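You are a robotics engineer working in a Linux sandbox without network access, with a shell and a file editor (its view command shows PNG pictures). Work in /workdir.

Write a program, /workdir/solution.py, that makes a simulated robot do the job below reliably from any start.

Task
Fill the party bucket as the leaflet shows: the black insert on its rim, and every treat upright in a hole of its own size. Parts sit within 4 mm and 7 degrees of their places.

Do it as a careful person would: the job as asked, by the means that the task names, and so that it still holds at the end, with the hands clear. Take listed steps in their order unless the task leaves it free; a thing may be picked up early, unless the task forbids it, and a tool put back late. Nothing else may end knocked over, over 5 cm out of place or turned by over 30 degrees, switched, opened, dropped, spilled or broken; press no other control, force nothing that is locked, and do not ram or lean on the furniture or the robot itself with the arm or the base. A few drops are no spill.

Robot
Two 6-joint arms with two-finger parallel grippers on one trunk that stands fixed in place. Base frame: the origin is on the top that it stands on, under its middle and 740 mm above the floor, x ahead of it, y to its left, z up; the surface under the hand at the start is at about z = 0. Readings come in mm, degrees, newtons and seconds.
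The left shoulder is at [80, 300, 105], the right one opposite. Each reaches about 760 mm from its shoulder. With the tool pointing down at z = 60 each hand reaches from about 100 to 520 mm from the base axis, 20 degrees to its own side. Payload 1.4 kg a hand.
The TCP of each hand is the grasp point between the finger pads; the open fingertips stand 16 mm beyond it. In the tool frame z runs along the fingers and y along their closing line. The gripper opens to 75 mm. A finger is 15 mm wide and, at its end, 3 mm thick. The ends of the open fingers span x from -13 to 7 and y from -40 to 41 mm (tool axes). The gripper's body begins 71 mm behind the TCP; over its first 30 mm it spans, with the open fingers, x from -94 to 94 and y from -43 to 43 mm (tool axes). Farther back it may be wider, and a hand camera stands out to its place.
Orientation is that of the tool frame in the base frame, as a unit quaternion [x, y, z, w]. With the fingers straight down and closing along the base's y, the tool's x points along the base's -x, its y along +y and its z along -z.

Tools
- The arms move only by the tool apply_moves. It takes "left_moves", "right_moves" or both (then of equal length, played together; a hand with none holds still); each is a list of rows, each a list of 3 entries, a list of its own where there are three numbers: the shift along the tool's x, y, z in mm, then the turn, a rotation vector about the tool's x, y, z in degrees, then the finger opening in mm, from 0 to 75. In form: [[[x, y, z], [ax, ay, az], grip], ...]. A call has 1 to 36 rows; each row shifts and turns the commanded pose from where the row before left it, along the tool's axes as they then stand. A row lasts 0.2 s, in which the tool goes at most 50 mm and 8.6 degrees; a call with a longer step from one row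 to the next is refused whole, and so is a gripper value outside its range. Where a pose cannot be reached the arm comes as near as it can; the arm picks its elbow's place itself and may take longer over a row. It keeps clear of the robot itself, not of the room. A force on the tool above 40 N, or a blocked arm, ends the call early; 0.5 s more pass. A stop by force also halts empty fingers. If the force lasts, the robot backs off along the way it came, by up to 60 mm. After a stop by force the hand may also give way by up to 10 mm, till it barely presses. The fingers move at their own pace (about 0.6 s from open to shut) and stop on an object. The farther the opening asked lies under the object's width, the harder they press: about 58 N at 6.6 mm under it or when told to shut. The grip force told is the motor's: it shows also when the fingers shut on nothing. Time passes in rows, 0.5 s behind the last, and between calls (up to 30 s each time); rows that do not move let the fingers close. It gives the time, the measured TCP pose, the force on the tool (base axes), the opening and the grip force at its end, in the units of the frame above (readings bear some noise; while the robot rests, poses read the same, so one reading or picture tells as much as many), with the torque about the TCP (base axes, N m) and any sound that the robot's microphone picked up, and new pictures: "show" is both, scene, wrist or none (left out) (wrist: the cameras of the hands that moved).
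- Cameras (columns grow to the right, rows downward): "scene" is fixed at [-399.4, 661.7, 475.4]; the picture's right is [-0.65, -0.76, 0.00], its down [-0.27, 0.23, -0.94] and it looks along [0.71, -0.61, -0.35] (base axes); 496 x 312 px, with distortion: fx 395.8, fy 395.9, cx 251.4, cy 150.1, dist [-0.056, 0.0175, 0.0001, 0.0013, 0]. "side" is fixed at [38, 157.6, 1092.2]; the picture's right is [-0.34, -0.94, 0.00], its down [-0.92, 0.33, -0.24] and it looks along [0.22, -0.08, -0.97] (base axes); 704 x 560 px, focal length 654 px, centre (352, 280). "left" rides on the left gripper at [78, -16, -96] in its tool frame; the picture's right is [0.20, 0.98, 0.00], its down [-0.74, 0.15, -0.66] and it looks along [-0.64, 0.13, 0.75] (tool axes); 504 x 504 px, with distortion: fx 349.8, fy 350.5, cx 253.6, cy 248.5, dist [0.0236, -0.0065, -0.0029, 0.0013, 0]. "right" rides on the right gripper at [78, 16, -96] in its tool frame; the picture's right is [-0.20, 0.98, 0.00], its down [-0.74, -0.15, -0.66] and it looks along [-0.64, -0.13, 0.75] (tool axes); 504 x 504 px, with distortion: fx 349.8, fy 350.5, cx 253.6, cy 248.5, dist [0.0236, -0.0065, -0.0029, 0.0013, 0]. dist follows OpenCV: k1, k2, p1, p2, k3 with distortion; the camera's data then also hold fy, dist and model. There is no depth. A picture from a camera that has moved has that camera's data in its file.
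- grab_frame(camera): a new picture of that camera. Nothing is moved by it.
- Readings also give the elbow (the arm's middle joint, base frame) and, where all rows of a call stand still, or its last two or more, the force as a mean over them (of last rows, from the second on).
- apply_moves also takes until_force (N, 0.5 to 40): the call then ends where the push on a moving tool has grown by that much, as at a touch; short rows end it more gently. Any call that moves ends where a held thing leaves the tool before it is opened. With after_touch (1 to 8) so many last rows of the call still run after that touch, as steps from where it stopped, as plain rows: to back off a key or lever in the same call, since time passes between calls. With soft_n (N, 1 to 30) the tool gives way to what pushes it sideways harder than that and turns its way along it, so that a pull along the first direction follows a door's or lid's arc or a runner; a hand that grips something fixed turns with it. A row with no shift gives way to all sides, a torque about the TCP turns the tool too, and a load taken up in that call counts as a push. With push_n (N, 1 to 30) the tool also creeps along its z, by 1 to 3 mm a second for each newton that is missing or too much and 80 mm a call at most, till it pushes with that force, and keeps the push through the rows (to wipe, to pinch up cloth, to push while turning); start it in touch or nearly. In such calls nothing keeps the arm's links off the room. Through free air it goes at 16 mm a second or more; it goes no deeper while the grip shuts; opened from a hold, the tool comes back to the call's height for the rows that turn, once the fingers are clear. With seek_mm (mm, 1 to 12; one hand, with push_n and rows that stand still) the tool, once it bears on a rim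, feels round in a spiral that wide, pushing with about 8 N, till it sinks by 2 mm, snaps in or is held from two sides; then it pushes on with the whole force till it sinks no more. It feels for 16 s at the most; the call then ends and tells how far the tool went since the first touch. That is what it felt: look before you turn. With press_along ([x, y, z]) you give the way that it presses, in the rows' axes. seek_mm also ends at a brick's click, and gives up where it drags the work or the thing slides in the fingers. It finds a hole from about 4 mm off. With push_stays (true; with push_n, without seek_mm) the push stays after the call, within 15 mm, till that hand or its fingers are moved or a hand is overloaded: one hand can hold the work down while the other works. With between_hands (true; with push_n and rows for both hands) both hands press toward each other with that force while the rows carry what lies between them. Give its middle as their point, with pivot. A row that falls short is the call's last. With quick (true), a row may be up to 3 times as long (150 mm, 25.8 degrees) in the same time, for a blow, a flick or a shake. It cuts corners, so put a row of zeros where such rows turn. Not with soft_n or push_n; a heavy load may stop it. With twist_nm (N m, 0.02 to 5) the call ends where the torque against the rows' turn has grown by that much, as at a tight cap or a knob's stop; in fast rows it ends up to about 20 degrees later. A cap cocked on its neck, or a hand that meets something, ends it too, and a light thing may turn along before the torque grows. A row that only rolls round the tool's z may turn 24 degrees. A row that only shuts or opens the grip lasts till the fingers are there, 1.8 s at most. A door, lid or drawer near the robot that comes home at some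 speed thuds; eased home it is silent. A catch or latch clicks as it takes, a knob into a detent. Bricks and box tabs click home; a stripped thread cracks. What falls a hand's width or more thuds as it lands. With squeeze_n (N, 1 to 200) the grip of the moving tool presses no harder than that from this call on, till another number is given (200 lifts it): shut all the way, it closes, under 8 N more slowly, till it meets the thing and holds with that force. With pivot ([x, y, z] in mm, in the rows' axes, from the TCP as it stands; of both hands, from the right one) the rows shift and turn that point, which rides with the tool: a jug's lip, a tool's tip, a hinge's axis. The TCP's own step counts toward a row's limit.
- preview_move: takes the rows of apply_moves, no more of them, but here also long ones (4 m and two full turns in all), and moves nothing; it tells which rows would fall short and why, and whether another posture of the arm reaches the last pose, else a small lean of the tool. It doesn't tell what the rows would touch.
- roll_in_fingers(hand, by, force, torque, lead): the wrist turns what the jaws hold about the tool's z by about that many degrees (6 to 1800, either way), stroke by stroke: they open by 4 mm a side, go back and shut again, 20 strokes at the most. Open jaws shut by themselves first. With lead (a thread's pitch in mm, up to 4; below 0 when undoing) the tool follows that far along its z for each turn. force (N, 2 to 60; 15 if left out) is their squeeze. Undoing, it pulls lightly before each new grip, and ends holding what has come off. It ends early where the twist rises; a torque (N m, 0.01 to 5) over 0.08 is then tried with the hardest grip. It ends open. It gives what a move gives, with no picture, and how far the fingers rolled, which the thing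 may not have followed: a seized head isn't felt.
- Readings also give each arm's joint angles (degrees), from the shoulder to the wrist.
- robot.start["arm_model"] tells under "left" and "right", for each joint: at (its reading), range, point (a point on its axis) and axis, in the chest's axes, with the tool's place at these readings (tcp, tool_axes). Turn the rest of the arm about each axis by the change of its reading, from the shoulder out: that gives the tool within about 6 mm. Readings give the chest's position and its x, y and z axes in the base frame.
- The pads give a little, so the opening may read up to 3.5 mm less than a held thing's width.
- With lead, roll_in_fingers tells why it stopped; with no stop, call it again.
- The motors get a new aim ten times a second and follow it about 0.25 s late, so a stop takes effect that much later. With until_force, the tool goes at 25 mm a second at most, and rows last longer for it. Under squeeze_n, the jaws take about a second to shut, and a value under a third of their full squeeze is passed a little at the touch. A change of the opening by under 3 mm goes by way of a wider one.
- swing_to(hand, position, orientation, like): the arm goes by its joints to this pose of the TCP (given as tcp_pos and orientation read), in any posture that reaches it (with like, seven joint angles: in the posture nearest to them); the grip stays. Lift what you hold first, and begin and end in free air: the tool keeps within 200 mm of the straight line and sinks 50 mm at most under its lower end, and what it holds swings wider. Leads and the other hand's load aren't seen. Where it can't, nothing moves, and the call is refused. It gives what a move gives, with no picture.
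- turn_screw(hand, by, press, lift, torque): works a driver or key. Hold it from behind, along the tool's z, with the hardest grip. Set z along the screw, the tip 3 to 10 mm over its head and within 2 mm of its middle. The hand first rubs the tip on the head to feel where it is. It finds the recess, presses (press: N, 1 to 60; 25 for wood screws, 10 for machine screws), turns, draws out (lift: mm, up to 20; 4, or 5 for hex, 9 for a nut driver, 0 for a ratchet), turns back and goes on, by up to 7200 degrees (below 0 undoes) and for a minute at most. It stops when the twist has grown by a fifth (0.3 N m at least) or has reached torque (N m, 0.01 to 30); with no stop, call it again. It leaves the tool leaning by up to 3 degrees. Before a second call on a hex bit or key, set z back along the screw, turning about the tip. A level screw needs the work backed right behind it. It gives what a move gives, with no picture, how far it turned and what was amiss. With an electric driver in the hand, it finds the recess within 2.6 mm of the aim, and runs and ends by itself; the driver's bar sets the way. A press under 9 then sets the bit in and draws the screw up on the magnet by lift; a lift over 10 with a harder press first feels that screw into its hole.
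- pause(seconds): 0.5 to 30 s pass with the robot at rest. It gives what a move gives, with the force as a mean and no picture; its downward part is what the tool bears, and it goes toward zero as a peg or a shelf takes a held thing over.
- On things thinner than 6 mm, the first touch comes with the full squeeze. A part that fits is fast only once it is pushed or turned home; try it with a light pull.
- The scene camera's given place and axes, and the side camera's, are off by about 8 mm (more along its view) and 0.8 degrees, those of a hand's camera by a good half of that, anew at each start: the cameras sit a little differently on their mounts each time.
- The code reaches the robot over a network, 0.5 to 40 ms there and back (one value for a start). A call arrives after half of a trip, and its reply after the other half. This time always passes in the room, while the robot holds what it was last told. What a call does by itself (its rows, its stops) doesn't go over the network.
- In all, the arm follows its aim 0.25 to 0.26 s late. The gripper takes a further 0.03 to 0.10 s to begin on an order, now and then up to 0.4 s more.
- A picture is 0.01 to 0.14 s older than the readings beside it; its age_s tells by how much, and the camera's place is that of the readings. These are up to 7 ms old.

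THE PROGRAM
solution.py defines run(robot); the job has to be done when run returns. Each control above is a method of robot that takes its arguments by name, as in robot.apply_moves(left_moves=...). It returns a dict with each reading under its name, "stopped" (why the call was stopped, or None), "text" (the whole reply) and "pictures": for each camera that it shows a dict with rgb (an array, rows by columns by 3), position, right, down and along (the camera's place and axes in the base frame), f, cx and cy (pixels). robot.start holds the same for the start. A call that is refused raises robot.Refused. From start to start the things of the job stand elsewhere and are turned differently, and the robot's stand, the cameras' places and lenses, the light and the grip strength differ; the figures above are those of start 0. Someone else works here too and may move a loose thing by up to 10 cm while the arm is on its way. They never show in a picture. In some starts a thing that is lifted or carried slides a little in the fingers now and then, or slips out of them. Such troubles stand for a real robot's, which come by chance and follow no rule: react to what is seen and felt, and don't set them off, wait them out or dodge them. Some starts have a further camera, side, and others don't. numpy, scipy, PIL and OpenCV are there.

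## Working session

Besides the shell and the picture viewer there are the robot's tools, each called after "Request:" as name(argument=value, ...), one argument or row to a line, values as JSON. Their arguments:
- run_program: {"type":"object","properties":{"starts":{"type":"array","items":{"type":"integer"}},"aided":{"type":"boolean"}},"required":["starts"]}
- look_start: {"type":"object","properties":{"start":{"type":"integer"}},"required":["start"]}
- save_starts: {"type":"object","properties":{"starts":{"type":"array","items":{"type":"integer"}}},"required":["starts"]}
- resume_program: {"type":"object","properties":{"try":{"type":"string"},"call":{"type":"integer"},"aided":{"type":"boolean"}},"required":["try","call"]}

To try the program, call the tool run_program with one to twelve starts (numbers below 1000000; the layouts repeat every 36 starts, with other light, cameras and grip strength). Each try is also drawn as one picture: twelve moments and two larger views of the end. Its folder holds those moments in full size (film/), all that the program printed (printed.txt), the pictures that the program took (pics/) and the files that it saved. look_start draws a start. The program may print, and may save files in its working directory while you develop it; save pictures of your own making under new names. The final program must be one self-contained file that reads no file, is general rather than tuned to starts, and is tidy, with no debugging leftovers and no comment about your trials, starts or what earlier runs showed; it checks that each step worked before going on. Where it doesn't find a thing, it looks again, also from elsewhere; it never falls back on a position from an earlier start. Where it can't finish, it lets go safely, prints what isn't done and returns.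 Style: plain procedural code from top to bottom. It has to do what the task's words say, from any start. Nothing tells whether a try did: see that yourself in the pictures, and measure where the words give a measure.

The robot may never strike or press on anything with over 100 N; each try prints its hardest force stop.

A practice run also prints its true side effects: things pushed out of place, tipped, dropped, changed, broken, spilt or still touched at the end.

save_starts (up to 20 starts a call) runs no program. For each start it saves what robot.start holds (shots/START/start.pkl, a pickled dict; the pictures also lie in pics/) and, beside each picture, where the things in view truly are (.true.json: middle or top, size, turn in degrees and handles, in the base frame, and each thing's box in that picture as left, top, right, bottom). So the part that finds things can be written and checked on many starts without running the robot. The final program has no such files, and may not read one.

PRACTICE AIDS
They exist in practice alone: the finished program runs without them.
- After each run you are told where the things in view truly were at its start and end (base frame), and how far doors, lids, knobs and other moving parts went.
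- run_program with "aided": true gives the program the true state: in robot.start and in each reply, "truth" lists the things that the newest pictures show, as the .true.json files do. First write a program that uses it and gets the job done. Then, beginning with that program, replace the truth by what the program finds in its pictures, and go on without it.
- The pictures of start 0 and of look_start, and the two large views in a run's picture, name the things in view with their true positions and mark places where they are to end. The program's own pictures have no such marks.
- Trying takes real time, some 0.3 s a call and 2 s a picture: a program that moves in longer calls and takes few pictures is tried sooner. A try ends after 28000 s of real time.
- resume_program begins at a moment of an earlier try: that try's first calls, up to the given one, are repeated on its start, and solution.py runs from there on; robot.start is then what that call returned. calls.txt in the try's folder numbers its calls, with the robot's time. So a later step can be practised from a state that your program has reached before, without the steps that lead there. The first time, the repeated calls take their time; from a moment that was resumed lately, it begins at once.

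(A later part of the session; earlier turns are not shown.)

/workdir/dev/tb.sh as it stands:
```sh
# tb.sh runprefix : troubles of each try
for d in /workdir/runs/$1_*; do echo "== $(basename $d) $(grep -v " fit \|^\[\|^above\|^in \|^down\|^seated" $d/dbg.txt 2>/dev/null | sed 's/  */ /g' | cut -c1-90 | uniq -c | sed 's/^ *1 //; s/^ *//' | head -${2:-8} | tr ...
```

Request:
run_program(
  starts=[145,146,149,153,155,156,157,159],
  aided=true,
)

```text
start 145: the program ran to its end; ended at 1027 s after 557 calls; force stops 0; side effects: none; picture: runs/025_start145/film.png
truly, at the start (base frame, mm): party bucket middle [335.0, 130.0, 72.0], turned -167.0 degrees; treat insert middle [272.0, 408.0, 25.0], turned -67.0 degrees; sweet tube middle [281.0, -39.0, 45.0], turned 76.0 degrees; sweet tube middle [299.0, -94.0, 45.0], turned 113.0 degrees; sweet tube middle [316.0, -149.0, 45.0], turned 150.0 degrees; sweet tube middle [334.0, -204.0, 45.0], turned -173.0 degrees; bubble tube middle [220.0, -58.0, 43.0], turned -72.0 degrees; bubble tube middle [238.0, -113.0, 43.0], turned -35.0 degrees; bubble tube middle [255.0, -169.0, 43.0], turned 2.0 degrees; bubble tube middle [273.0, -224.0, 43.0], turned 39.0 degrees; pumpkin lollipop middle [342.0, -21.0, 54.0], turned -136.0 degrees; pumpkin lollipop middle [361.0, -76.0, 54.0], turned -99.0 degrees; pumpkin lollipop middle [379.0, -130.0, 54.0], turned -62.0 degrees; pumpkin lollipop middle [397.0, -184.0, 54.0], turned -25.0 degrees; ball of twine middle [246.0, -352.0, 36.0], turned -73.0 degrees; treat block middle [308.0, -121.0, 13.0], turned -72.0 degrees
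truly, at the end (base frame, mm): party bucket middle [334.0, 130.0, 72.0], turned -166.0 degrees; treat insert middle [332.0, 130.0, 144.0], turned -87.0 degrees; sweet tube middle [392.0, 133.0, 163.0], turned 136.0 degrees; sweet tube middle [273.0, 127.0, 163.0], turned 128.0 degrees; sweet tube middle [329.0, 190.0, 163.0], turned 172.0 degrees; sweet tube middle [335.0, 70.0, 163.0], turned -135.0 degrees; bubble tube middle [378.0, 88.0, 161.0], turned -43.0 degrees; bubble tube middle [287.0, 171.0, 161.0], turned -4.0 degrees; bubble tube middle [374.0, 176.0, 161.0], turned 10.0 degrees; bubble tube middle [291.0, 84.0, 161.0], turned 40.0 degrees; pumpkin lollipop middle [354.0, 108.0, 173.0], turned -134.0 degrees; pumpkin lollipop middle [311.0, 150.0, 173.0], turned -78.0 degrees; pumpkin lollipop middle [350.0, 151.0, 173.0], turned -32.0 degrees; pumpkin lollipop middle [311.0, 109.0, 173.0], turned 13.0 degrees; ball of twine middle [246.0, -352.0, 36.0], turned -73.0 degrees; treat block middle [308.0, -121.0, 13.0], turned -72.0 degrees

start 146: the program ran to its end; ended at 958 s after 568 calls; force stops 0; side effects: none; picture: runs/025_start146/film.png
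truly, at the start (base frame, mm): party bucket middle [318.0, 125.0, 72.0], turned -180.0 degrees; treat insert middle [336.0, 354.0, 25.0], turned -72.0 degrees; sweet tube middle [355.0, -19.0, 45.0], turned 53.0 degrees; sweet tube middle [350.0, -77.0, 45.0], turned 90.0 degrees; sweet tube middle [345.0, -135.0, 45.0], turned 127.0 degrees; sweet tube middle [340.0, -192.0, 45.0], turned 164.0 degrees; bubble tube middle [291.0, -14.0, 43.0], turned -95.0 degrees; bubble tube middle [286.0, -71.0, 43.0], turned -58.0 degrees; bubble tube middle [281.0, -129.0, 43.0], turned -21.0 degrees; bubble tube middle [276.0, -187.0, 43.0], turned 16.0 degrees; pumpkin lollipop middle [418.0, -26.0, 54.0], turned -159.0 degrees; pumpkin lollipop middle [414.0, -84.0, 54.0], turned -122.0 degrees; pumpkin lollipop middle [410.0, -141.0, 54.0], turned -85.0 degrees; pumpkin lollipop middle [405.0, -198.0, 54.0], turned -48.0 degrees; ball of twine middle [255.0, -286.0, 36.0], turned -85.0 degrees; leaflet middle [593.0, 396.0, 133.0], turned -98.0 degrees
truly, at the end (base frame, mm): party bucket middle [311.0, 125.0, 72.0], turned 179.0 degrees; treat insert middle [310.0, 126.0, 144.0], turned -119.0 degrees; sweet tube middle [258.0, 155.0, 163.0], turned 22.0 degrees; sweet tube middle [363.0, 97.0, 163.0], turned 111.0 degrees; sweet tube middle [339.0, 178.0, 163.0], turned 126.0 degrees; sweet tube middle [281.0, 73.0, 163.0], turned -152.0 degrees; bubble tube middle [327.0, 67.0, 161.0], turned -52.0 degrees; bubble tube middle [369.0, 143.0, 161.0], turned 8.0 degrees; bubble tube middle [292.0, 185.0, 161.0], turned -31.0 degrees; bubble tube middle [251.0, 108.0, 161.0], turned 67.0 degrees; pumpkin lollipop middle [318.0, 100.0, 173.0], turned -130.0 degrees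; pumpkin lollipop middle [337.0, 136.0, 173.0], turned -116.0 degrees; pumpkin lollipop middle [283.0, 116.0, 173.0], turned -98.0 degrees; pumpkin lollipop middle [302.0, 154.0, 173.0], turned -28.0 degrees; ball of twine middle [255.0, -286.0, 36.0], turned -85.0 degrees; treat block middle [347.0, -106.0, 13.0], turned -95.0 degrees

start 149: the program ran to its end; ended at 816 s after 487 calls; force stops 0; side effects: none; picture: runs/025_start149/film.png
truly, at the start (base frame, mm): party bucket middle [271.0, 119.0, 72.0], turned -163.0 degrees; treat insert middle [334.0, 400.0, 25.0], turned -90.0 degrees; sweet tube middle [191.0, -39.0, 45.0], turned 51.0 degrees; sweet tube middle [184.0, -96.0, 45.0], turned 88.0 degrees; sweet tube middle [177.0, -154.0, 45.0], turned 125.0 degrees; sweet tube middle [170.0, -211.0, 45.0], turned 162.0 degrees; bubble tube middle [128.0, -31.0, 43.0], turned -97.0 degrees; bubble tube middle [121.0, -88.0, 43.0], turned -60.0 degrees; bubble tube middle [113.0, -146.0, 43.0], turned -23.0 degrees; bubble tube middle [106.0, -203.0, 43.0], turned 14.0 degrees; pumpkin lollipop middle [254.0, -48.0, 54.0], turned -161.0 degrees; pumpkin lollipop middle [248.0, -106.0, 54.0], turned -124.0 degrees; pumpkin lollipop middle [242.0, -163.0, 54.0], turned -87.0 degrees; pumpkin lollipop middle [235.0, -219.0, 54.0], turned -50.0 degrees; ball of twine middle [285.0, -359.0, 36.0], turned -106.0 degrees; leaflet middle [612.0, 366.0, 133.0], turned -87.0 degrees
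truly, at the end (base frame, mm): party bucket middle [270.0, 119.0, 72.0], turned -163.0 degrees; treat insert middle [269.0, 118.0, 144.0], turned -151.0 degrees; sweet tube middle [298.0, 66.0, 163.0], turned 65.0 degrees; sweet tube middle [321.0, 147.0, 163.0], turned 139.0 degrees; sweet tube middle [217.0, 89.0, 163.0], turned 153.0 degrees; sweet tube middle [240.0, 171.0, 163.0], turned -163.0 degrees; bubble tube middle [252.0, 58.0, 161.0], turned -165.0 degrees; bubble tube middle [210.0, 135.0, 161.0], turned -2.0 degrees; bubble tube middle [329.0, 101.0, 161.0], turned 43.0 degrees; bubble tube middle [286.0, 178.0, 161.0], turned 37.0 degrees; pumpkin lollipop middle [243.0, 127.0, 173.0], turned -140.0 degrees; pumpkin lollipop middle [295.0, 110.0, 173.0], turned -95.0 degrees; pumpkin lollipop middle [263.0, 89.0, 173.0], turned -81.0 degrees; pumpkin lollipop middle [279.0, 145.0, 173.0], turned 24.0 degrees; ball of twine middle [285.0, -359.0, 36.0], turned -106.0 degrees; treat block middle [180.0, -125.0, 13.0], turned -97.0 degrees

start 153: the program ran to its end; ended at 881 s after 514 calls; force stops 0; side effects: none; picture: runs/025_start153/film.png
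truly, at the start (base frame, mm): party bucket middle [330.0, 144.0, 72.0], turned -175.0 degrees; treat insert middle [320.0, 381.0, 25.0], turned -61.0 degrees; sweet tube middle [253.0, -24.0, 45.0], turned 41.0 degrees; sweet tube middle [236.0, -80.0, 45.0], turned 78.0 degrees; sweet tube middle [219.0, -135.0, 45.0], turned 115.0 degrees; sweet tube middle [202.0, -191.0, 45.0], turned 152.0 degrees; bubble tube middle [191.0, -6.0, 43.0], turned -107.0 degrees; bubble tube middle [175.0, -61.0, 43.0], turned -70.0 degrees; bubble tube middle [158.0, -117.0, 43.0], turned -33.0 degrees; bubble tube middle [141.0, -172.0, 43.0], turned 4.0 degrees; pumpkin lollipop middle [313.0, -44.0, 54.0], turned -171.0 degrees; pumpkin lollipop middle [298.0, -100.0, 54.0], turned -134.0 degrees; pumpkin lollipop middle [282.0, -155.0, 54.0], turned -97.0 degrees; pumpkin lollipop middle [266.0, -209.0, 54.0], turned -60.0 degrees; ball of twine middle [273.0, -299.0, 36.0], turned -87.0 degrees; leaflet middle [575.0, 335.0, 133.0], turned -85.0 degrees
truly, at the end (base frame, mm): party bucket middle [330.0, 144.0, 72.0], turned -174.0 degrees; treat insert middle [329.0, 144.0, 144.0], turned -104.0 degrees; sweet tube middle [270.0, 158.0, 163.0], turned 66.0 degrees; sweet tube middle [314.0, 86.0, 163.0], turned 103.0 degrees; sweet tube middle [343.0, 202.0, 163.0], turned 148.0 degrees; sweet tube middle [387.0, 130.0, 163.0], turned -152.0 degrees; bubble tube middle [382.0, 176.0, 161.0], turned -23.0 degrees; bubble tube middle [275.0, 111.0, 161.0], turned -38.0 degrees; bubble tube middle [361.0, 91.0, 161.0], turned -15.0 degrees; bubble tube middle [296.0, 197.0, 161.0], turned 37.0 degrees; pumpkin lollipop middle [343.0, 121.0, 173.0], turned -131.0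 degrees; pumpkin lollipop middle [353.0, 159.0, 173.0], turned -85.0 degrees; pumpkin lollipop middle [314.0, 167.0, 173.0], turned -64.0 degrees; pumpkin lollipop middle [409.0, 41.0, 9.0], turned -69.0 degrees; ball of twine middle [273.0, -299.0, 36.0], turned -87.0 degrees; treat block middle [231.0, -114.0, 13.0], turned -108.0 degrees

start 155: the program ran to its end; ended at 874 s after 512 calls; force stops 0; side effects: none; picture: runs/025_start155/film.png
truly, at the start (base frame, mm): party bucket middle [305.0, 136.0, 72.0], turned -157.0 degrees; treat insert middle [304.0, 385.0, 25.0], turned -77.0 degrees; sweet tube middle [353.0, -27.0, 45.0], turned 52.0 degrees; sweet tube middle [348.0, -84.0, 45.0], turned 89.0 degrees; sweet tube middle [342.0, -142.0, 45.0], turned 126.0 degrees; sweet tube middle [336.0, -200.0, 45.0], turned 163.0 degrees; bubble tube middle [289.0, -20.0, 43.0], turned -96.0 degrees; bubble tube middle [284.0, -78.0, 43.0], turned -59.0 degrees; bubble tube middle [278.0, -136.0, 43.0], turned -22.0 degrees; bubble tube middle [273.0, -194.0, 43.0], turned 15.0 degrees; pumpkin lollipop middle [416.0, -34.0, 54.0], turned -160.0 degrees; pumpkin lollipop middle [412.0, -92.0, 54.0], turned -123.0 degrees; pumpkin lollipop middle [407.0, -149.0, 54.0], turned -86.0 degrees; pumpkin lollipop middle [402.0, -206.0, 54.0], turned -49.0 degrees; ball of twine middle [335.0, -286.0, 36.0], turned -93.0 degrees; leaflet middle [594.0, 329.0, 133.0], turned -99.0 degrees
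truly, at the end (base frame, mm): party bucket middle [308.0, 125.0, 72.0], turned -159.0 degrees; treat insert middle [308.0, 124.0, 144.0], turned -135.0 degrees; sweet tube middle [351.0, 167.0, 163.0], turned 65.0 degrees; sweet tube middle [349.0, 82.0, 163.0], turned 94.0 degrees; sweet tube middle [266.0, 167.0, 163.0], turned 146.0 degrees; sweet tube middle [265.0, 82.0, 163.0], turned -169.0 degrees; bubble tube middle [307.0, 62.0, 161.0], turned -61.0 degrees; bubble tube middle [370.0, 124.0, 161.0], turned -9.0 degrees; bubble tube middle [246.0, 125.0, 161.0], turned 44.0 degrees; bubble tube middle [308.0, 186.0, 161.0], turned 5.0 degrees; pumpkin lollipop middle [338.0, 125.0, 173.0], turned -163.0 degrees; pumpkin lollipop middle [278.0, 124.0, 173.0], turned -110.0 degrees; pumpkin lollipop middle [307.0, 95.0, 173.0], turned 12.0 degrees; pumpkin lollipop middle [307.0, 155.0, 173.0], turned -21.0 degrees; ball of twine middle [335.0, -286.0, 36.0], turned -93.0 degrees; treat block middle [345.0, -113.0, 13.0], turned -96.0 degrees

start 156: the program ran to its end; ended at 981 s after 456 calls; force stops 0; side effects: none; picture: runs/025_start156/film.png
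truly, at the start (base frame, mm): party bucket middle [288.0, -74.0, 72.0], turned 176.0 degrees; treat insert middle [198.0, 139.0, 25.0], turned -86.0 degrees; sweet tube middle [298.0, -221.0, 45.0], turned 56.0 degrees; sweet tube middle [296.0, -279.0, 45.0], turned 93.0 degrees; sweet tube middle [295.0, -337.0, 45.0], turned 130.0 degrees; sweet tube middle [293.0, -395.0, 45.0], turned 167.0 degrees; bubble tube middle [234.0, -219.0, 43.0], turned -92.0 degrees; bubble tube middle [232.0, -277.0, 43.0], turned -55.0 degrees; bubble tube middle [231.0, -335.0, 43.0], turned -18.0 degrees; bubble tube middle [229.0, -393.0, 43.0], turned 19.0 degrees; pumpkin lollipop middle [362.0, -224.0, 54.0], turned -156.0 degrees; pumpkin lollipop middle [361.0, -282.0, 54.0], turned -119.0 degrees; pumpkin lollipop middle [360.0, -339.0, 54.0], turned -82.0 degrees; pumpkin lollipop middle [359.0, -396.0, 54.0], turned -45.0 degrees; long leg middle [369.0, 406.0, 37.0], turned -90.0 degrees; treat block middle [296.0, -308.0, 13.0], turned -92.0 degrees
truly, at the end (base frame, mm): party bucket middle [122.0, -21.0, 72.0], turned 126.0 degrees; treat insert middle [121.0, -22.0, 144.0], turned -85.0 degrees; sweet tube middle [127.0, -81.0, 163.0], turned 116.0 degrees; sweet tube middle [115.0, 38.0, 163.0], turned -177.0 degrees; sweet tube middle [181.0, -16.0, 163.0], turned -163.0 degrees; sweet tube middle [61.0, -27.0, 163.0], turned 33.0 degrees; bubble tube middle [234.0, -219.0, 43.0], turned -87.0 degrees; bubble tube middle [232.0, -277.0, 43.0], turned -55.0 degrees; bubble tube middle [231.0, -335.0, 43.0], turned -18.0 degrees; bubble tube middle [229.0, -393.0, 43.0], turned 19.0 degrees; pumpkin lollipop middle [142.0, -40.0, 173.0], turned -119.0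 degrees; pumpkin lollipop middle [103.0, -42.0, 173.0], turned -45.0 degrees; pumpkin lollipop middle [99.0, -3.0, 173.0], turned 38.0 degrees; pumpkin lollipop middle [138.0, 1.0, 173.0], turned 151.0 degrees; long leg middle [323.0, 406.0, 37.0], turned -90.0 degrees; short leg middle [277.0, 414.0, 35.0], turned -90.0 degrees

start 157: the program ran to its end; ended at 496 s after 211 calls; force stops 0; side effects: none; picture: runs/025_start157/film.png
truly, at the start (base frame, mm): party bucket middle [310.0, 120.0, 72.0], turned -180.0 degrees; treat insert middle [247.0, 345.0, 25.0], turned -104.0 degrees; sweet tube middle [394.0, -35.0, 45.0], turned 45.0 degrees; sweet tube middle [381.0, -91.0, 45.0], turned 82.0 degrees; sweet tube middle [368.0, -148.0, 45.0], turned 119.0 degrees; sweet tube middle [355.0, -204.0, 45.0], turned 156.0 degrees; bubble tube middle [332.0, -20.0, 43.0], turned -103.0 degrees; bubble tube middle [319.0, -77.0, 43.0], turned -66.0 degrees; bubble tube middle [305.0, -133.0, 43.0], turned -29.0 degrees; bubble tube middle [292.0, -190.0, 43.0], turned 8.0 degrees; pumpkin lollipop middle [456.0, -51.0, 54.0], turned -167.0 degrees; pumpkin lollipop middle [444.0, -107.0, 54.0], turned -130.0 degrees; pumpkin lollipop middle [432.0, -163.0, 54.0], turned -93.0 degrees; pumpkin lollipop middle [419.0, -219.0, 54.0], turned -56.0 degrees; ball of twine middle [328.0, -353.0, 36.0], turned -108.0 degrees; leaflet middle [554.0, 329.0, 133.0], turned -100.0 degrees
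truly, at the end (base frame, mm): party bucket middle [336.0, 88.0, 72.0], turned -130.0 degrees; treat insert middle [342.0, 91.0, 159.0], turned -110.0 degrees; sweet tube middle [398.0, -36.0, 45.0], turned 44.0 degrees; sweet tube middle [384.0, -92.0, 45.0], turned 82.0 degrees; sweet tube middle [370.0, -149.0, 45.0], turned 118.0 degrees; sweet tube middle [356.0, -205.0, 45.0], turned 155.0 degrees; bubble tube middle [336.0, -21.0, 43.0], turned -105.0 degrees; bubble tube middle [322.0, -77.0, 43.0], turned -68.0 degrees; bubble tube middle [308.0, -134.0, 43.0], turned -30.0 degrees; bubble tube middle [294.0, -190.0, 43.0], turned 7.0 degrees; pumpkin lollipop middle [458.0, -52.0, 54.0], turned -168.0 degrees; pumpkin lollipop middle [448.0, -110.0, 54.0], turned -134.0 degrees; pumpkin lollipop middle [563.0, -196.0, 9.0], turned 99.0 degrees; pumpkin lollipop middle [418.0, -223.0, 54.0], turned -57.0 degrees; ball of twine middle [328.0, -353.0, 36.0], turned -108.0 degrees; leaflet middle [554.0, 329.0, 133.0], turned -100.0 degrees

start 159: the program ran to its end; ended at 839 s after 492 calls; force stops 0; side effects: none; picture: runs/025_start159/film.png
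truly, at the start (base frame, mm): party bucket middle [307.0, -105.0, 72.0], turned 169.0 degrees; treat insert middle [177.0, 132.0, 25.0], turned -81.0 degrees; sweet tube middle [328.0, -257.0, 45.0], turned 58.0 degrees; sweet tube middle [328.0, -315.0, 45.0], turned 95.0 degrees; sweet tube middle [328.0, -373.0, 45.0], turned 132.0 degrees; sweet tube middle [327.0, -431.0, 45.0], turned 169.0 degrees; bubble tube middle [264.0, -257.0, 43.0], turned -90.0 degrees; bubble tube middle [264.0, -315.0, 43.0], turned -53.0 degrees; bubble tube middle [264.0, -373.0, 43.0], turned -16.0 degrees; bubble tube middle [263.0, -431.0, 43.0], turned 21.0 degrees; pumpkin lollipop middle [390.0, -259.0, 54.0], turned -154.0 degrees; pumpkin lollipop middle [393.0, -317.0, 54.0], turned -117.0 degrees; pumpkin lollipop middle [393.0, -374.0, 54.0], turned -80.0 degrees; pumpkin lollipop middle [393.0, -431.0, 54.0], turned -43.0 degrees; long leg middle [369.0, 406.0, 37.0], turned -90.0 degrees; long leg middle [323.0, 406.0, 37.0], turned -90.0 degrees
truly, at the end (base frame, mm): party bucket middle [307.0, -107.0, 72.0], turned 170.0 degrees; treat insert middle [307.0, -107.0, 144.0], turned -118.0 degrees; sweet tube middle [196.0, -69.0, 12.0], turned 79.0 degrees; sweet tube middle [335.0, -54.0, 163.0], turned 158.0 degrees; sweet tube middle [279.0, -160.0, 163.0], turned -167.0 degrees; sweet tube middle [359.0, -135.0, 163.0], turned -137.0 degrees; bubble tube middle [288.0, -48.0, 161.0], turned -126.0 degrees; bubble tube middle [366.0, -89.0, 161.0], turned 8.0 degrees; bubble tube middle [325.0, -166.0, 161.0], turned 31.0 degrees; bubble tube middle [248.0, -126.0, 161.0], turned 68.0 degrees; pumpkin lollipop middle [279.0, -116.0, 173.0], turned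 -115.0 degrees; pumpkin lollipop middle [317.0, -135.0, 173.0], turned -115.0 degrees; pumpkin lollipop middle [299.0, -77.0, 173.0], turned -18.0 degrees; pumpkin lollipop middle [336.0, -98.0, 173.0], turned 34.0 degrees; long leg middle [323.0, 406.0, 37.0], turned -90.0 degrees; short leg middle [277.0, 414.0, 35.0], turned -90.0 degrees
```

```bash
cd /workdir/dev; sh tb.sh 025 14
```

```text
== 025_start145 Trouble: the insert has been moved.|REFIT 98 lollipop [-9.1 2.72 0.1 ] [1.97 5.55 0.65] 0 0.0|DROP 143 lollipop|Trouble: the lollipop has left the fingers.|REFIT 165 lollipop [38.24 2.27 19.56] [ 2.6 -32.24 0.96] 58 0.72|Trouble: no free way for the left hand.|Trouble: a lollipop isn't where it was.|Trouble: no hand can take up the lying lollipop.|Trouble: no free way for the left hand.|The insert is on the rim and every treat stands in its hole.|calls 557 t 1026.5 real 1198 cpu 262|
== 025_start146 Trouble: the insert didn't enter the bucket.|Trouble: the lollipop didn't enter its hole.|REFIT 134 lollipop [-18.17 -2.04 1.89] [-1.19 12.68 -0.08] 85 0.82|Trouble: the lollipop didn't enter its hole.|DROP 201 lollipop|Trouble: the lollipop has left the fingers.|REFIT 224 lollipop [-6.71 -2.63 -0.52] [-1.75 4.5 -0.04] 81 0.89|The insert is on the rim and every treat stands in its hole.|calls 568 t 958.1 real 1150 cpu 234|
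== 025_start149 DROP 137 lollipop|Trouble: the lollipop has left the fingers.|REFIT 284 sweet tube [-4.42 -1.75 0.53] [-0.52 2.53 -0.14] 50 0.94|The insert is on the rim and every treat stands in its hole.|calls 487 t 816.1 real 1031 cpu 200|
== 025_start153 DROP 94 lollipop|Trouble: the lollipop has left the fingers.|3 Trouble: no hand can take up the lying lollipop.|2 Trouble: the left hand has met something.|Trouble: no hand can take up the lying lollipop.|Not in place: 1 x lollipop.|calls 514 t 880.7 real 1030 cpu 199|
== 025_start155 DROP 94 lollipop|Trouble: the lollipop has left the fingers.|The insert is on the rim and every treat stands in its hole.|calls 512 t 874.1 real 1065 cpu 209|
== 025_start156 5 Trouble: the insert isn't where it was.|Trouble: the right hand has met something.|Trouble: the insert has been moved.|Trouble: the bucket has been moved.|REFIT 213 lollipop [13.65 4.27 -0.01] [ 3.34 -7.16 0.21] 81 0.78|REFIT 217 lollipop [-19.15 4.47 3.2 ] [ 2.61 7.16 -0.83] 64 0.67|Trouble: no free way for the right hand.|DROP 402 bubble tube|Trouble: the bubble tube has left the fingers.|2 Trouble: no free way for the right hand.|Trouble: the bucket isn't where it was.|3 Trouble: the bucket can't be found.|7 Trouble: no way to bring each bubble tube into the insert.|Not in place: 4 x bubble tube.|
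== 025_start157 2 Trouble: the fingers missed the insert.|Trouble: the insert has been moved.|Trouble: the insert didn't enter the bucket.|[80] STOP stopped in row 2 (left hand): the held thing left the tool; the commanded pose |Trouble: the insert has left the fingers.|[113] STOP stopped in row 1 (left hand): the held thing left the tool; the commanded pose|Trouble: the left hand was stopped: stopped in row 1 (left hand): the held thing left the |Trouble: the bucket isn't where it was.|3 Trouble: the bucket can't be found.|Trouble: the bucket isn't where it was.|3 Trouble: the bucket can't be found.|Not in place: 4 x lollipop, 4 x sweet tube, 4 x bubble tube.|calls 211 t 496.0 real 671 cpu 185|
== 025_start159 DROP 208 sweet tube|Trouble: the sweet tube has left the fingers.|3 Trouble: no hand can take up the lying sweet tube.|Trouble: the bubble tube didn't enter its hole.|3 Trouble: no hand can take up the lying sweet tube.|Not in place: 1 x sweet tube.|calls 492 t 838.7 real 1024 cpu 200|
```

```bash
cd /workdir; cat src/e_motion.py src/f_look.py
```

```text
# ---------------------------------------------------------------- keeping clear

CLUTTER_HEIGHT = 78  # between its steps a hand keeps above this, and so above things that aren't part of the job
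TRAVEL_MARGIN = 12
CARRY_HEIGHT = CLUTTER_HEIGHT + 14
REST = {side: frame(base + (230, 0, 370)) @ leaning(60) for side, base in BASES.items()}


def other_side(side):
    return "right" if side == "left" else "left"


def held_by(job, side):
    return next((thing for thing in job.things if thing.parent == side), None)


def arm_solids(side, tool):
    joints = [pose[:3, 3] for pose in arm_frames(side, arm_joints(side, tool))[1:5]]
    middles = [np.linspace(start, end, 4) for start, end in zip(joints[:2], joints[1:3])]
    middles += [joints[3:], moved(tool, np.array([[-44, 0, -85], [-15, 0, -25], [60, 0, -100]]))]
    return [(frame(middle), (0, 0, 65, -65, 65, 65)) for middle in np.vstack(middles)]


def obstacles(job, side, without=(), other_tool=None):
    """(pose, solid) for all that a hand has to keep clear of: things, the robot, and walls where none are ruled out."""
    found, other = poses(job), other_side(side)
    things = [thing for thing in filter(was_seen, job.things)
              if thing.parent != side and thing not in without and not (thing.lost and thing.kind in TREATS)]
    solids = [(found[id(thing)], solid) for thing in things for solid in SOLIDS[thing.kind]]
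    solids += [(np.eye(4), (0, 0, 55, 0, 1000, 0))] + [(frame(base), (0, 0, 68, 0, 170, 0)) for base in BASES.values()]
    solids += [(frame((0, y, 0)), (2000, 0, 200, -1000, 2000, 0)) for y in (job.width["left"] + 200, -job.width["right"] - 200)]
    return solids + arm_solids(other, found[other] if other_tool is None else other_tool)


def floor_at(height):
    return np.eye(4), (0, 0, 3000, -1000, height, 0)


def clutter(job):
    tallest = BUCKET_HEIGHT + (80 if job.insert.parent is job.bucket else 5)
    return floor_at(CLUTTER_HEIGHT if known(job.bucket) else tallest)


def hand_points(job, side):
    """Points over a hand and what it holds, in the tool frame."""
    points, thing = gripper_pieces(side, job.gap[side]), held_by(job, side)
    if thing is not None:
        for _, _, radius, low, high, _ in SOLIDS[thing.kind]:
            rings = [circle(radius, z, count=6 + int(radius / 3)) for z in np.linspace(low, high, 2 + int((high - low) / 20))]
            points.append(moved(inv(hold_of(job, thing)), np.vstack(rings)))
    return np.vstack(points)


def hold_of(job, thing):
    """The pose of the tool in the frame of the thing that it holds."""
    found = poses(job)
    return inv(found[id(thing)]) @ found[thing.parent]


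def clearance(tools, points, obstacle):
    """For each tool pose, the least distance from its points to the obstacle."""
    pose, (half_x, half_y, radius, low, high, rounding) = obstacle
    local = moved((inv(pose) @ tools).astype(np.float32), points.astype(np.float32))
    x, y = np.maximum(np.abs(local[..., 0]) - float(half_x), 0), np.maximum(np.abs(local[..., 1]) - float(half_y), 0)
    out = np.sqrt(x * x + y * y) - float(radius - rounding)
    up = np.abs(local[..., 2] - float(low + high) / 2) - float((high - low) / 2 - rounding)
    outside = np.sqrt(np.maximum(out, 0) ** 2 + np.maximum(up, 0) ** 2)
    return (outside + np.minimum(np.maximum(out, up), 0)).min(-1, initial=1e3) - rounding


def least_clearance(tools, points, solids):
    return np.min([clearance(tools, points, solid) for solid in solids], axis=0)


def arm_room(job, side, tools):
    """How far the joints stay from their limits, the elbow from the walls and the forearm from the bucket."""
    joints = joints_for(job, side, tools)
    room = np.minimum(joints - JOINT_RANGE[0], JOINT_RANGE[1] - joints).min(-1)
    forearm = arm_frames(side, joints)[2]
    room = np.minimum(room, job.width[side] - 60 - forearm[..., 1, 3] * np.sign(BASES[side][1]))
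    if known(job.bucket):
        top = BUCKET_HEIGHT + (80 if job.insert.parent is job.bucket else 0)
        axis = np.linspace((60, 0, 60), JOINTS[3][0], 4)
        room = np.minimum(room, clearance(forearm, axis, (pose_of(job, job.bucket), (0, 0, 75, 0, top, 0))) - 40)
    return room


def random_stops(job, start, end, spread, count=500):
    """Joint angles near the line from start to end, mostly above it. The wrist makes up for the shoulder and the elbow."""
    shares = np.clip(job.random.uniform(-0.4, 1.4, (count, 1)), 0, 1)
    steps = job.random.normal((0, -3, -8, -3, 0, 0), (8, 10, 14, 9, 6, 6), (count, 6)) * job.random.uniform(0.2, spread, (count, 1))
    steps[:, 3] -= steps[:, 1] + steps[:, 2]
    return np.clip(start + shares * (end - start) + steps, JOINT_RANGE[0] + 7, JOINT_RANGE[1] - 7)


def plan_way(job, side, goal):
    """Poses that lead freely to the goal: the shortest way through random stops."""
    ends = np.array([tool_pose(job, side), goal])
    points, solids = hand_points(job, side), obstacles(job, side) + [clutter(job)]
    at_ends = np.array([clearance(ends, points, solid) for solid in solids])
    least_room = min(3, arm_room(job, side, ends).min() - 1)
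    farthest = max(*ends[:, 0, 3], pose_of(job, job.bucket)[0, 3] + 90 if known(job.bucket) else 0) + 25

    def free(tools):
        fine = (arm_room(job, side, tools) > least_room) & (tools[:, 0, 3] < farthest)
        from_ends = norm(tools[:, None, :3, 3] - ends[:, :3, 3], axis=-1)
        for k in np.argsort(at_ends.min(1)):
            if fine.any():
                margin = np.minimum((at_ends[k] + 0.15 * from_ends[fine] - 1).min(1), TRAVEL_MARGIN)
                fine[fine] = clearance(tools[fine], points, solids[k]) > margin
        return fine

    @functools.cache
    def free_line(first, second):
        return free(sweep(side, nodes[first], nodes[second], 14, 7)).all()

    nodes = arm_joints(side, ends)
    if free_line(0, 1):
        return [goal]
    for spread in (1.0, 1.0, 1.5, 2.0):
        stops = random_stops(job, *nodes[:2], spread)
        nodes = np.vstack([nodes, stops[free(arm_frames(side, stops)[-1])][:60]])
        tools = arm_frames(side, nodes)[-1]
        distance, angle = apart(tools[:, None], tools[None])
        length = distance + 2 * angle
        queue, reached = [(0.0, 0.0, [0])], set()
        while queue:
            _, cost, way = heapq.heappop(queue)
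            if way[-1] in reached or len(way) > 1 and not free_line(*way[-2:]):
                continue
            if way[-1] == 1:
                return list(tools[way[1:]])
            reached.add(way[-1])
            for k in set(range(len(nodes))) - reached:
                further = cost + length[way[-1], k] + 60
                heapq.heappush(queue, (further + 1.3 * length[k, 1] + 60 * (k != 1), further, way + [k]))
    raise Trouble(f"no free way for the {side} hand")


# ---------------------------------------------------------------- moving

STILL = np.eye(4)
MOST_LEAD = 15  # a commanded pose that lies farther than this from the measured one means that the hand is pressing


def play(job, side, steps, **options):
    """Play steps of the commanded pose at the hand's present grip, in as many calls as they need."""
    for first in range(0, len(steps), 36):
        batch = steps[first:first + 36]
        rows = [[step[:3, 3].tolist(), turn_of(step).tolist(), float(job.grip[side])] for step in batch]
        try:
            reply = take_readings(job, job.robot.apply_moves(**{side + "_moves": rows}, **options))
        except job.robot.Refused as refusal:
            raise Trouble(f"a move of the {side} hand was refused: {refusal}") from refusal
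        cut_short = reply["stopped"] or "out of reach" in reply["text"]
        job.aim[side] = job.tool[side] if cut_short else functools.reduce(np.matmul, batch, job.aim[side])
        thing = held_by(job, side)
        if thing is not None and job.gap[side] < 2:
            forget(job, thing)
            raise Trouble(f"the {thing.kind} has left the fingers")
        if reply["stopped"]:
            raise Trouble(f"the {side} hand was stopped: {reply['stopped']}")
    return reply


def set_grip(job, side, opening, **options):
    if opening != job.grip[side]:
        job.grip[side] = opening
        play(job, side, [STILL] * 3, **options)


def steps_between(side, start, end, length):
    way = sweep(side, start, end, length, 6)
    return inv(way[:-1]) @ way[1:]


def move(job, side, goal, step):
    """Command the step from the measured pose to the goal, so that a steady sag does no harm.

    Gives whether the hand has followed freely. If it hasn't, its push has been taken back.
    """
    joints = np.array([arm_joints(side, job.tool[side]), joints_for(job, side, goal)])
    beyond = np.maximum(JOINT_RANGE[0] - joints, joints - JOINT_RANGE[1]).max(1)
    if beyond[1] > max(beyond[0], 0) + 3:
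        raise Trouble(f"the goal is out of the {side} hand's reach")
    play(job, side, steps_between(side, *joints, step))
    if apart(job.aim[side], job.tool[side])[0] < MOST_LEAD:
        return True
    play(job, side, steps_between(side, *arm_joints(side, np.array([job.aim[side], job.tool[side]])), 8))
    job.aim[side] = job.tool[side]
    return False


def go(job, side, goal, step=30):
    if not move(job, side, goal, step):
        raise Trouble(f"the {side} hand has met something")
    if apart(tool_pose(job, side), goal)[0] > 25:
        raise Trouble(f"the {side} hand fell short of its goal")


def settle(job, side, goal, point, tolerance):
    """Go to the goal and correct what friction leaves over, till a point of the tool is there within the tolerance."""
    for _ in range(6):
        go(job, side, goal, 8)
        miss = norm(((tool_pose(job, side) - goal)[:3] @ np.r_[point, 1]) * (1, 1, 0.4))
        if miss < tolerance:
            return
    if miss > 3:
        raise Trouble(f"the {side} hand doesn't come to its goal")


def lower(job, side, goal):
    """Go down to the goal, or till the hand presses on something. Friction may eat a whole step."""
    for _ in range(4):
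        if not move(job, side, goal, 4) or (tool_pose(job, side) - goal)[2, 3] < 2.5:
            return


def travel(job, side, goal):
    for stop in plan_way(job, side, goal):
        go(job, side, stop)


def rise(job, side, height, step=15):
    """Lift a hand straight up, as far as the arm allows."""
    tools = raised(tool_pose(job, side), np.linspace(0, height, 21))
    room = arm_room(job, side, tools)
    go(job, side, tools[max(np.cumprod(room > min(2, room[0] - 1)).sum() - 1, 0)], step)


def rest(job, side):
    if apart(tool_pose(job, side), REST[side])[0] > 40:
        travel(job, side, REST[side])


def take_shot(job, side):
    return develop(job, side, play(job, side, [STILL], show="wrist")["pictures"][side])


def go_to_view(job, side, point, distance, variety=0.0):
    """Take an empty hand to where its camera best sees the point from about this distance, past its open fingers."""
    joints = job.random.uniform((-80, -38, 60, 35, -45, -100), (80, 40, 150, 82, 45, 100), (40000, 6))
    tools = arm_frames(side, joints)[-1]
    eyes = (tools @ job.mount[side])[:, :3, 3]
    far = norm(point - eyes, axis=1)
    sight = (point - eyes) / far[:, None]
    aside = norm(sight - tools[:, :3, :3] @ np.array([-0.37, 0.1 if side == "left" else -0.1, 0.92]), axis=1)
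    cost = (60 * aside ** 2 + np.abs(np.degrees(np.arccos(-sight[:, 2])) - 42) / 15 + 3 * np.abs(far / distance - 1)
            + norm(joints - arm_joints(side, job.tool[side]), axis=1) / 200 + variety * job.random.uniform(0, 1, len(far)))
    if held_by(job, other_side(side)) is not None:  # look across the other camera's line of sight
        cost += 5 * (sight @ (camera_pose(job, other_side(side))[:3, 2] * (1, 1, 0))) ** 2
    best = np.flatnonzero((aside < 0.4) & (tools[:, 0, 3] > 120) & (tools[:, 0, 3] < 400) & (tools[:, 2, 3] > CARRY_HEIGHT))
    best = best[arm_room(job, side, tools[best]) > 6]
    best = best[np.argsort(cost[best])[:600]]
    open_hand = np.vstack(gripper_pieces(side, FULL_OPENING))
    best = best[least_clearance(tools[best], open_hand, obstacles(job, side) + [clutter(job)]) > 20]
    found = poses(job)
    for thing, height in itertools.product(filter(known, job.things), (0, 25)):
        _, _, radius, low, high, _ = SOLIDS[thing.kind][0]
        ends = moved(inv(found[id(thing)]), np.vstack([point + (0, 0, height), eyes[best]]))
        cost[best] += behind_cones(ends[1:], ends[0], [(0, 0, radius + 3, low, radius + 3, high)])[:, 0]
    if len(best):
        travel(job, side, tools[best[cost[best].argmin()]])
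        set_grip(job, side, FULL_OPENING)
    return len(best) > 0


# ---------------------------------------------------------------- looking

# Spots on the table to look at, each with its hand, till everything is found.
SURVEY = [(side, x, y * np.sign(base[1])) for x, y in [(290, 130), (290, 370), (290, -100), (190, 150), (220, 450), (390, 250)]
          for side, base in BASES.items()]


def support(job, shots, thing, reaches):
    """Fit a thing to the pictures. Gives how many points of its outline they show, and how many they should."""
    shown = count = 0
    for shot in shots:
        adopt(job, fit(job, shot, [thing], reaches))
        shown, count = shown + thing.seen.count * thing.seen.share, count + thing.seen.count
    return shown, count


def refit_held(job, shots, thing):
    """Find out whether a thing has slid or tilted in the fingers. Only a clear change that fits well is kept."""
    side, nominal, saved = thing.parent, inv(hold_of(job, thing)), snapshot(job)
    shown, count = support(job, shots, thing, (3, 2))
    restore(job, saved)
    finds = []
    for slide in (0, -10, -20, 10):
        if finds or count < 50 or shown > (0.7 if slide else 0.8) * count:
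            break
        for angle in (0, -8, 8, -16, 16, -25, 25, -35, 35):
            guess = frame(GRIP_POINT, (0, angle, 0)) @ frame(-GRIP_POINT) @ nominal @ frame((0, 0, slide))
            assume(job, thing, side, guess, SLID, GRIP_HEIGHT[thing.kind] - slide)
            shown_so, count_so = support(job, shots, thing, FAR + (2, 2))
            if shown_so > max(0.72 * count_so, 1.15 * shown + 8):
                finds.append((shown_so - 0.6 * (count_so - shown_so) - abs(angle) / 5, snapshot(job)))
            restore(job, saved)
    if finds:
        keep_best(job, finds)
        if apart(nominal, inv(hold_of(job, thing)))[0] < 2.5:
            restore(job, saved)


def glance(job, *sides):
    """Take a picture with each of these hands and improve the estimate by it."""
    shots = [take_shot(job, side) for side in sides]
    for shot in shots:
        observe(job, shot)
    return shots


def look(job, thing, *sides):
    """Make sure by the cameras of these hands that a thing is where it should be. Gives the pictures."""
    shots, root, in_view = [], root_of(thing), 0
    in_place, before = root.parent is not None, pose_of(job, root)
    for side in sides:
        shots += glance(job, side)
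        in_place |= agrees(riders(job, root))
        in_view = max(in_view, sum(rider.seen.count for rider in riders(job, root)))
    helper = other_side(sides[0])
    if not in_place and in_view < 150 and len(sides) == 1 and held_by(job, helper) is None:
        if go_to_view(job, helper, pose_of(job, thing)[:3, 3], 320):
            shots += glance(job, helper)
            in_place = agrees(riders(job, root))
            rest(job, helper)
    if not in_place:
        if root.kind in TREATS or not any(locate(job, shot, root, before[:3, 3], 3) for shot in shots):
            forget(job, root)
            raise Trouble(f"the {root.kind} isn't where it was")
        distance, angle = apart(before, pose_of(job, root))
        if distance > 12 or angle > 8:
            raise Trouble(f"the {root.kind} has been moved")
    return shots


def is_missing(job, shots, treat):
    """Whether the pictures show the place of a treat, and no treat there, not even one that has rocked over."""
    saved = snapshot(job)
    shown, count = support(job, shots, treat, (5, 3, 2))
    restore(job, saved)
    if count <= 25 or shown >= 0.35 * count:
        return False
    loosen(job, treat, ROCKED)
    shown, count = support(job, shots, treat, (20, 14, 9, 5, 3, 2, 2))
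    if shown >= 0.45 * count:
        return False
    restore(job, saved)
    return True


def look_round(job, thing):
    """Yield pictures, with the spots that they show: first of where a thing was last seen, then of the whole table."""
    spots, is_treat = SURVEY, thing.kind in TREATS
    if was_seen(thing):
        places = [pose_of(job, each)[:2, 3] for each in ([thing, job.insert, job.block] if is_treat else [thing])]
        spots = sorted([(side, *place) for place in places for side in BASES] + spots,
                       key=lambda spot: norm(spot[1:] - places[0]) + abs(BASES[spot[0]][1] - places[0][1]) / 5)
    for count, (side, x, y) in enumerate(spots):
        if held_by(job, side) is None:
            if held_by(job, other_side(side)) is None:
                rest(job, other_side(side))
            height = 50.0 + (level_at(job, (x, y)) if is_treat else 0)
            if go_to_view(job, side, np.array([x, y, height]), 350, min(count / 6 + job.setbacks / 2, 2)):
                yield glance(job, side)[0], (x, y)


def search(job):
    """Find the bucket, the insert and the block."""
    wanted = [thing for thing in (job.block, job.bucket, job.insert) if thing.lost]
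    for shot, spot in look_round(job, wanted[0]):
        for thing in wanted:
            if thing.lost and not locate(job, shot, thing, spot, 5) and thing is job.insert and was_seen(thing) and known(job.bucket):
                locate_on_rim(job, shot)
        if all(map(known, wanted)):
            return
    raise Trouble("the " + " and the ".join(thing.kind for thing in wanted if thing.lost) + " can't be found")


def search_treat(job, treat):
    """Find a dropped treat. What one picture suggests has to be borne out by a closer one."""
    last = pose_of(job, treat)
    for shot, spot in look_round(job, treat):
        locate_treat(job, shot, treat, spot)
        if known(treat) and go_to_view(job, shot.side, pose_of(job, treat)[:3] @ (0, 0, 50, 1), 220, 1.0):
            glance(job, shot.side)
            if treat.seen.count > 25 and treat.seen.share > 0.55:
                return
        assume(job, treat, None, last, np.zeros(6))
        forget(job, treat)
    raise Trouble(f"a {treat.kind} can't be found")


def inspect(job):
    """Look at the filled bucket from both sides. A treat that isn't seen in its hole counts as lost."""
    for side in BASES:
        rest(job, other_side(side))
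        if go_to_view(job, side, pose_of(job, job.insert)[:3] @ (0, 0, 50, 1), 280):
            shots = look(job, job.insert, side)
            for treat in riders(job, job.insert)[1:]:
                if is_missing(job, shots[:1], treat):
                    forget(job, treat)
    job.inspected = True
```

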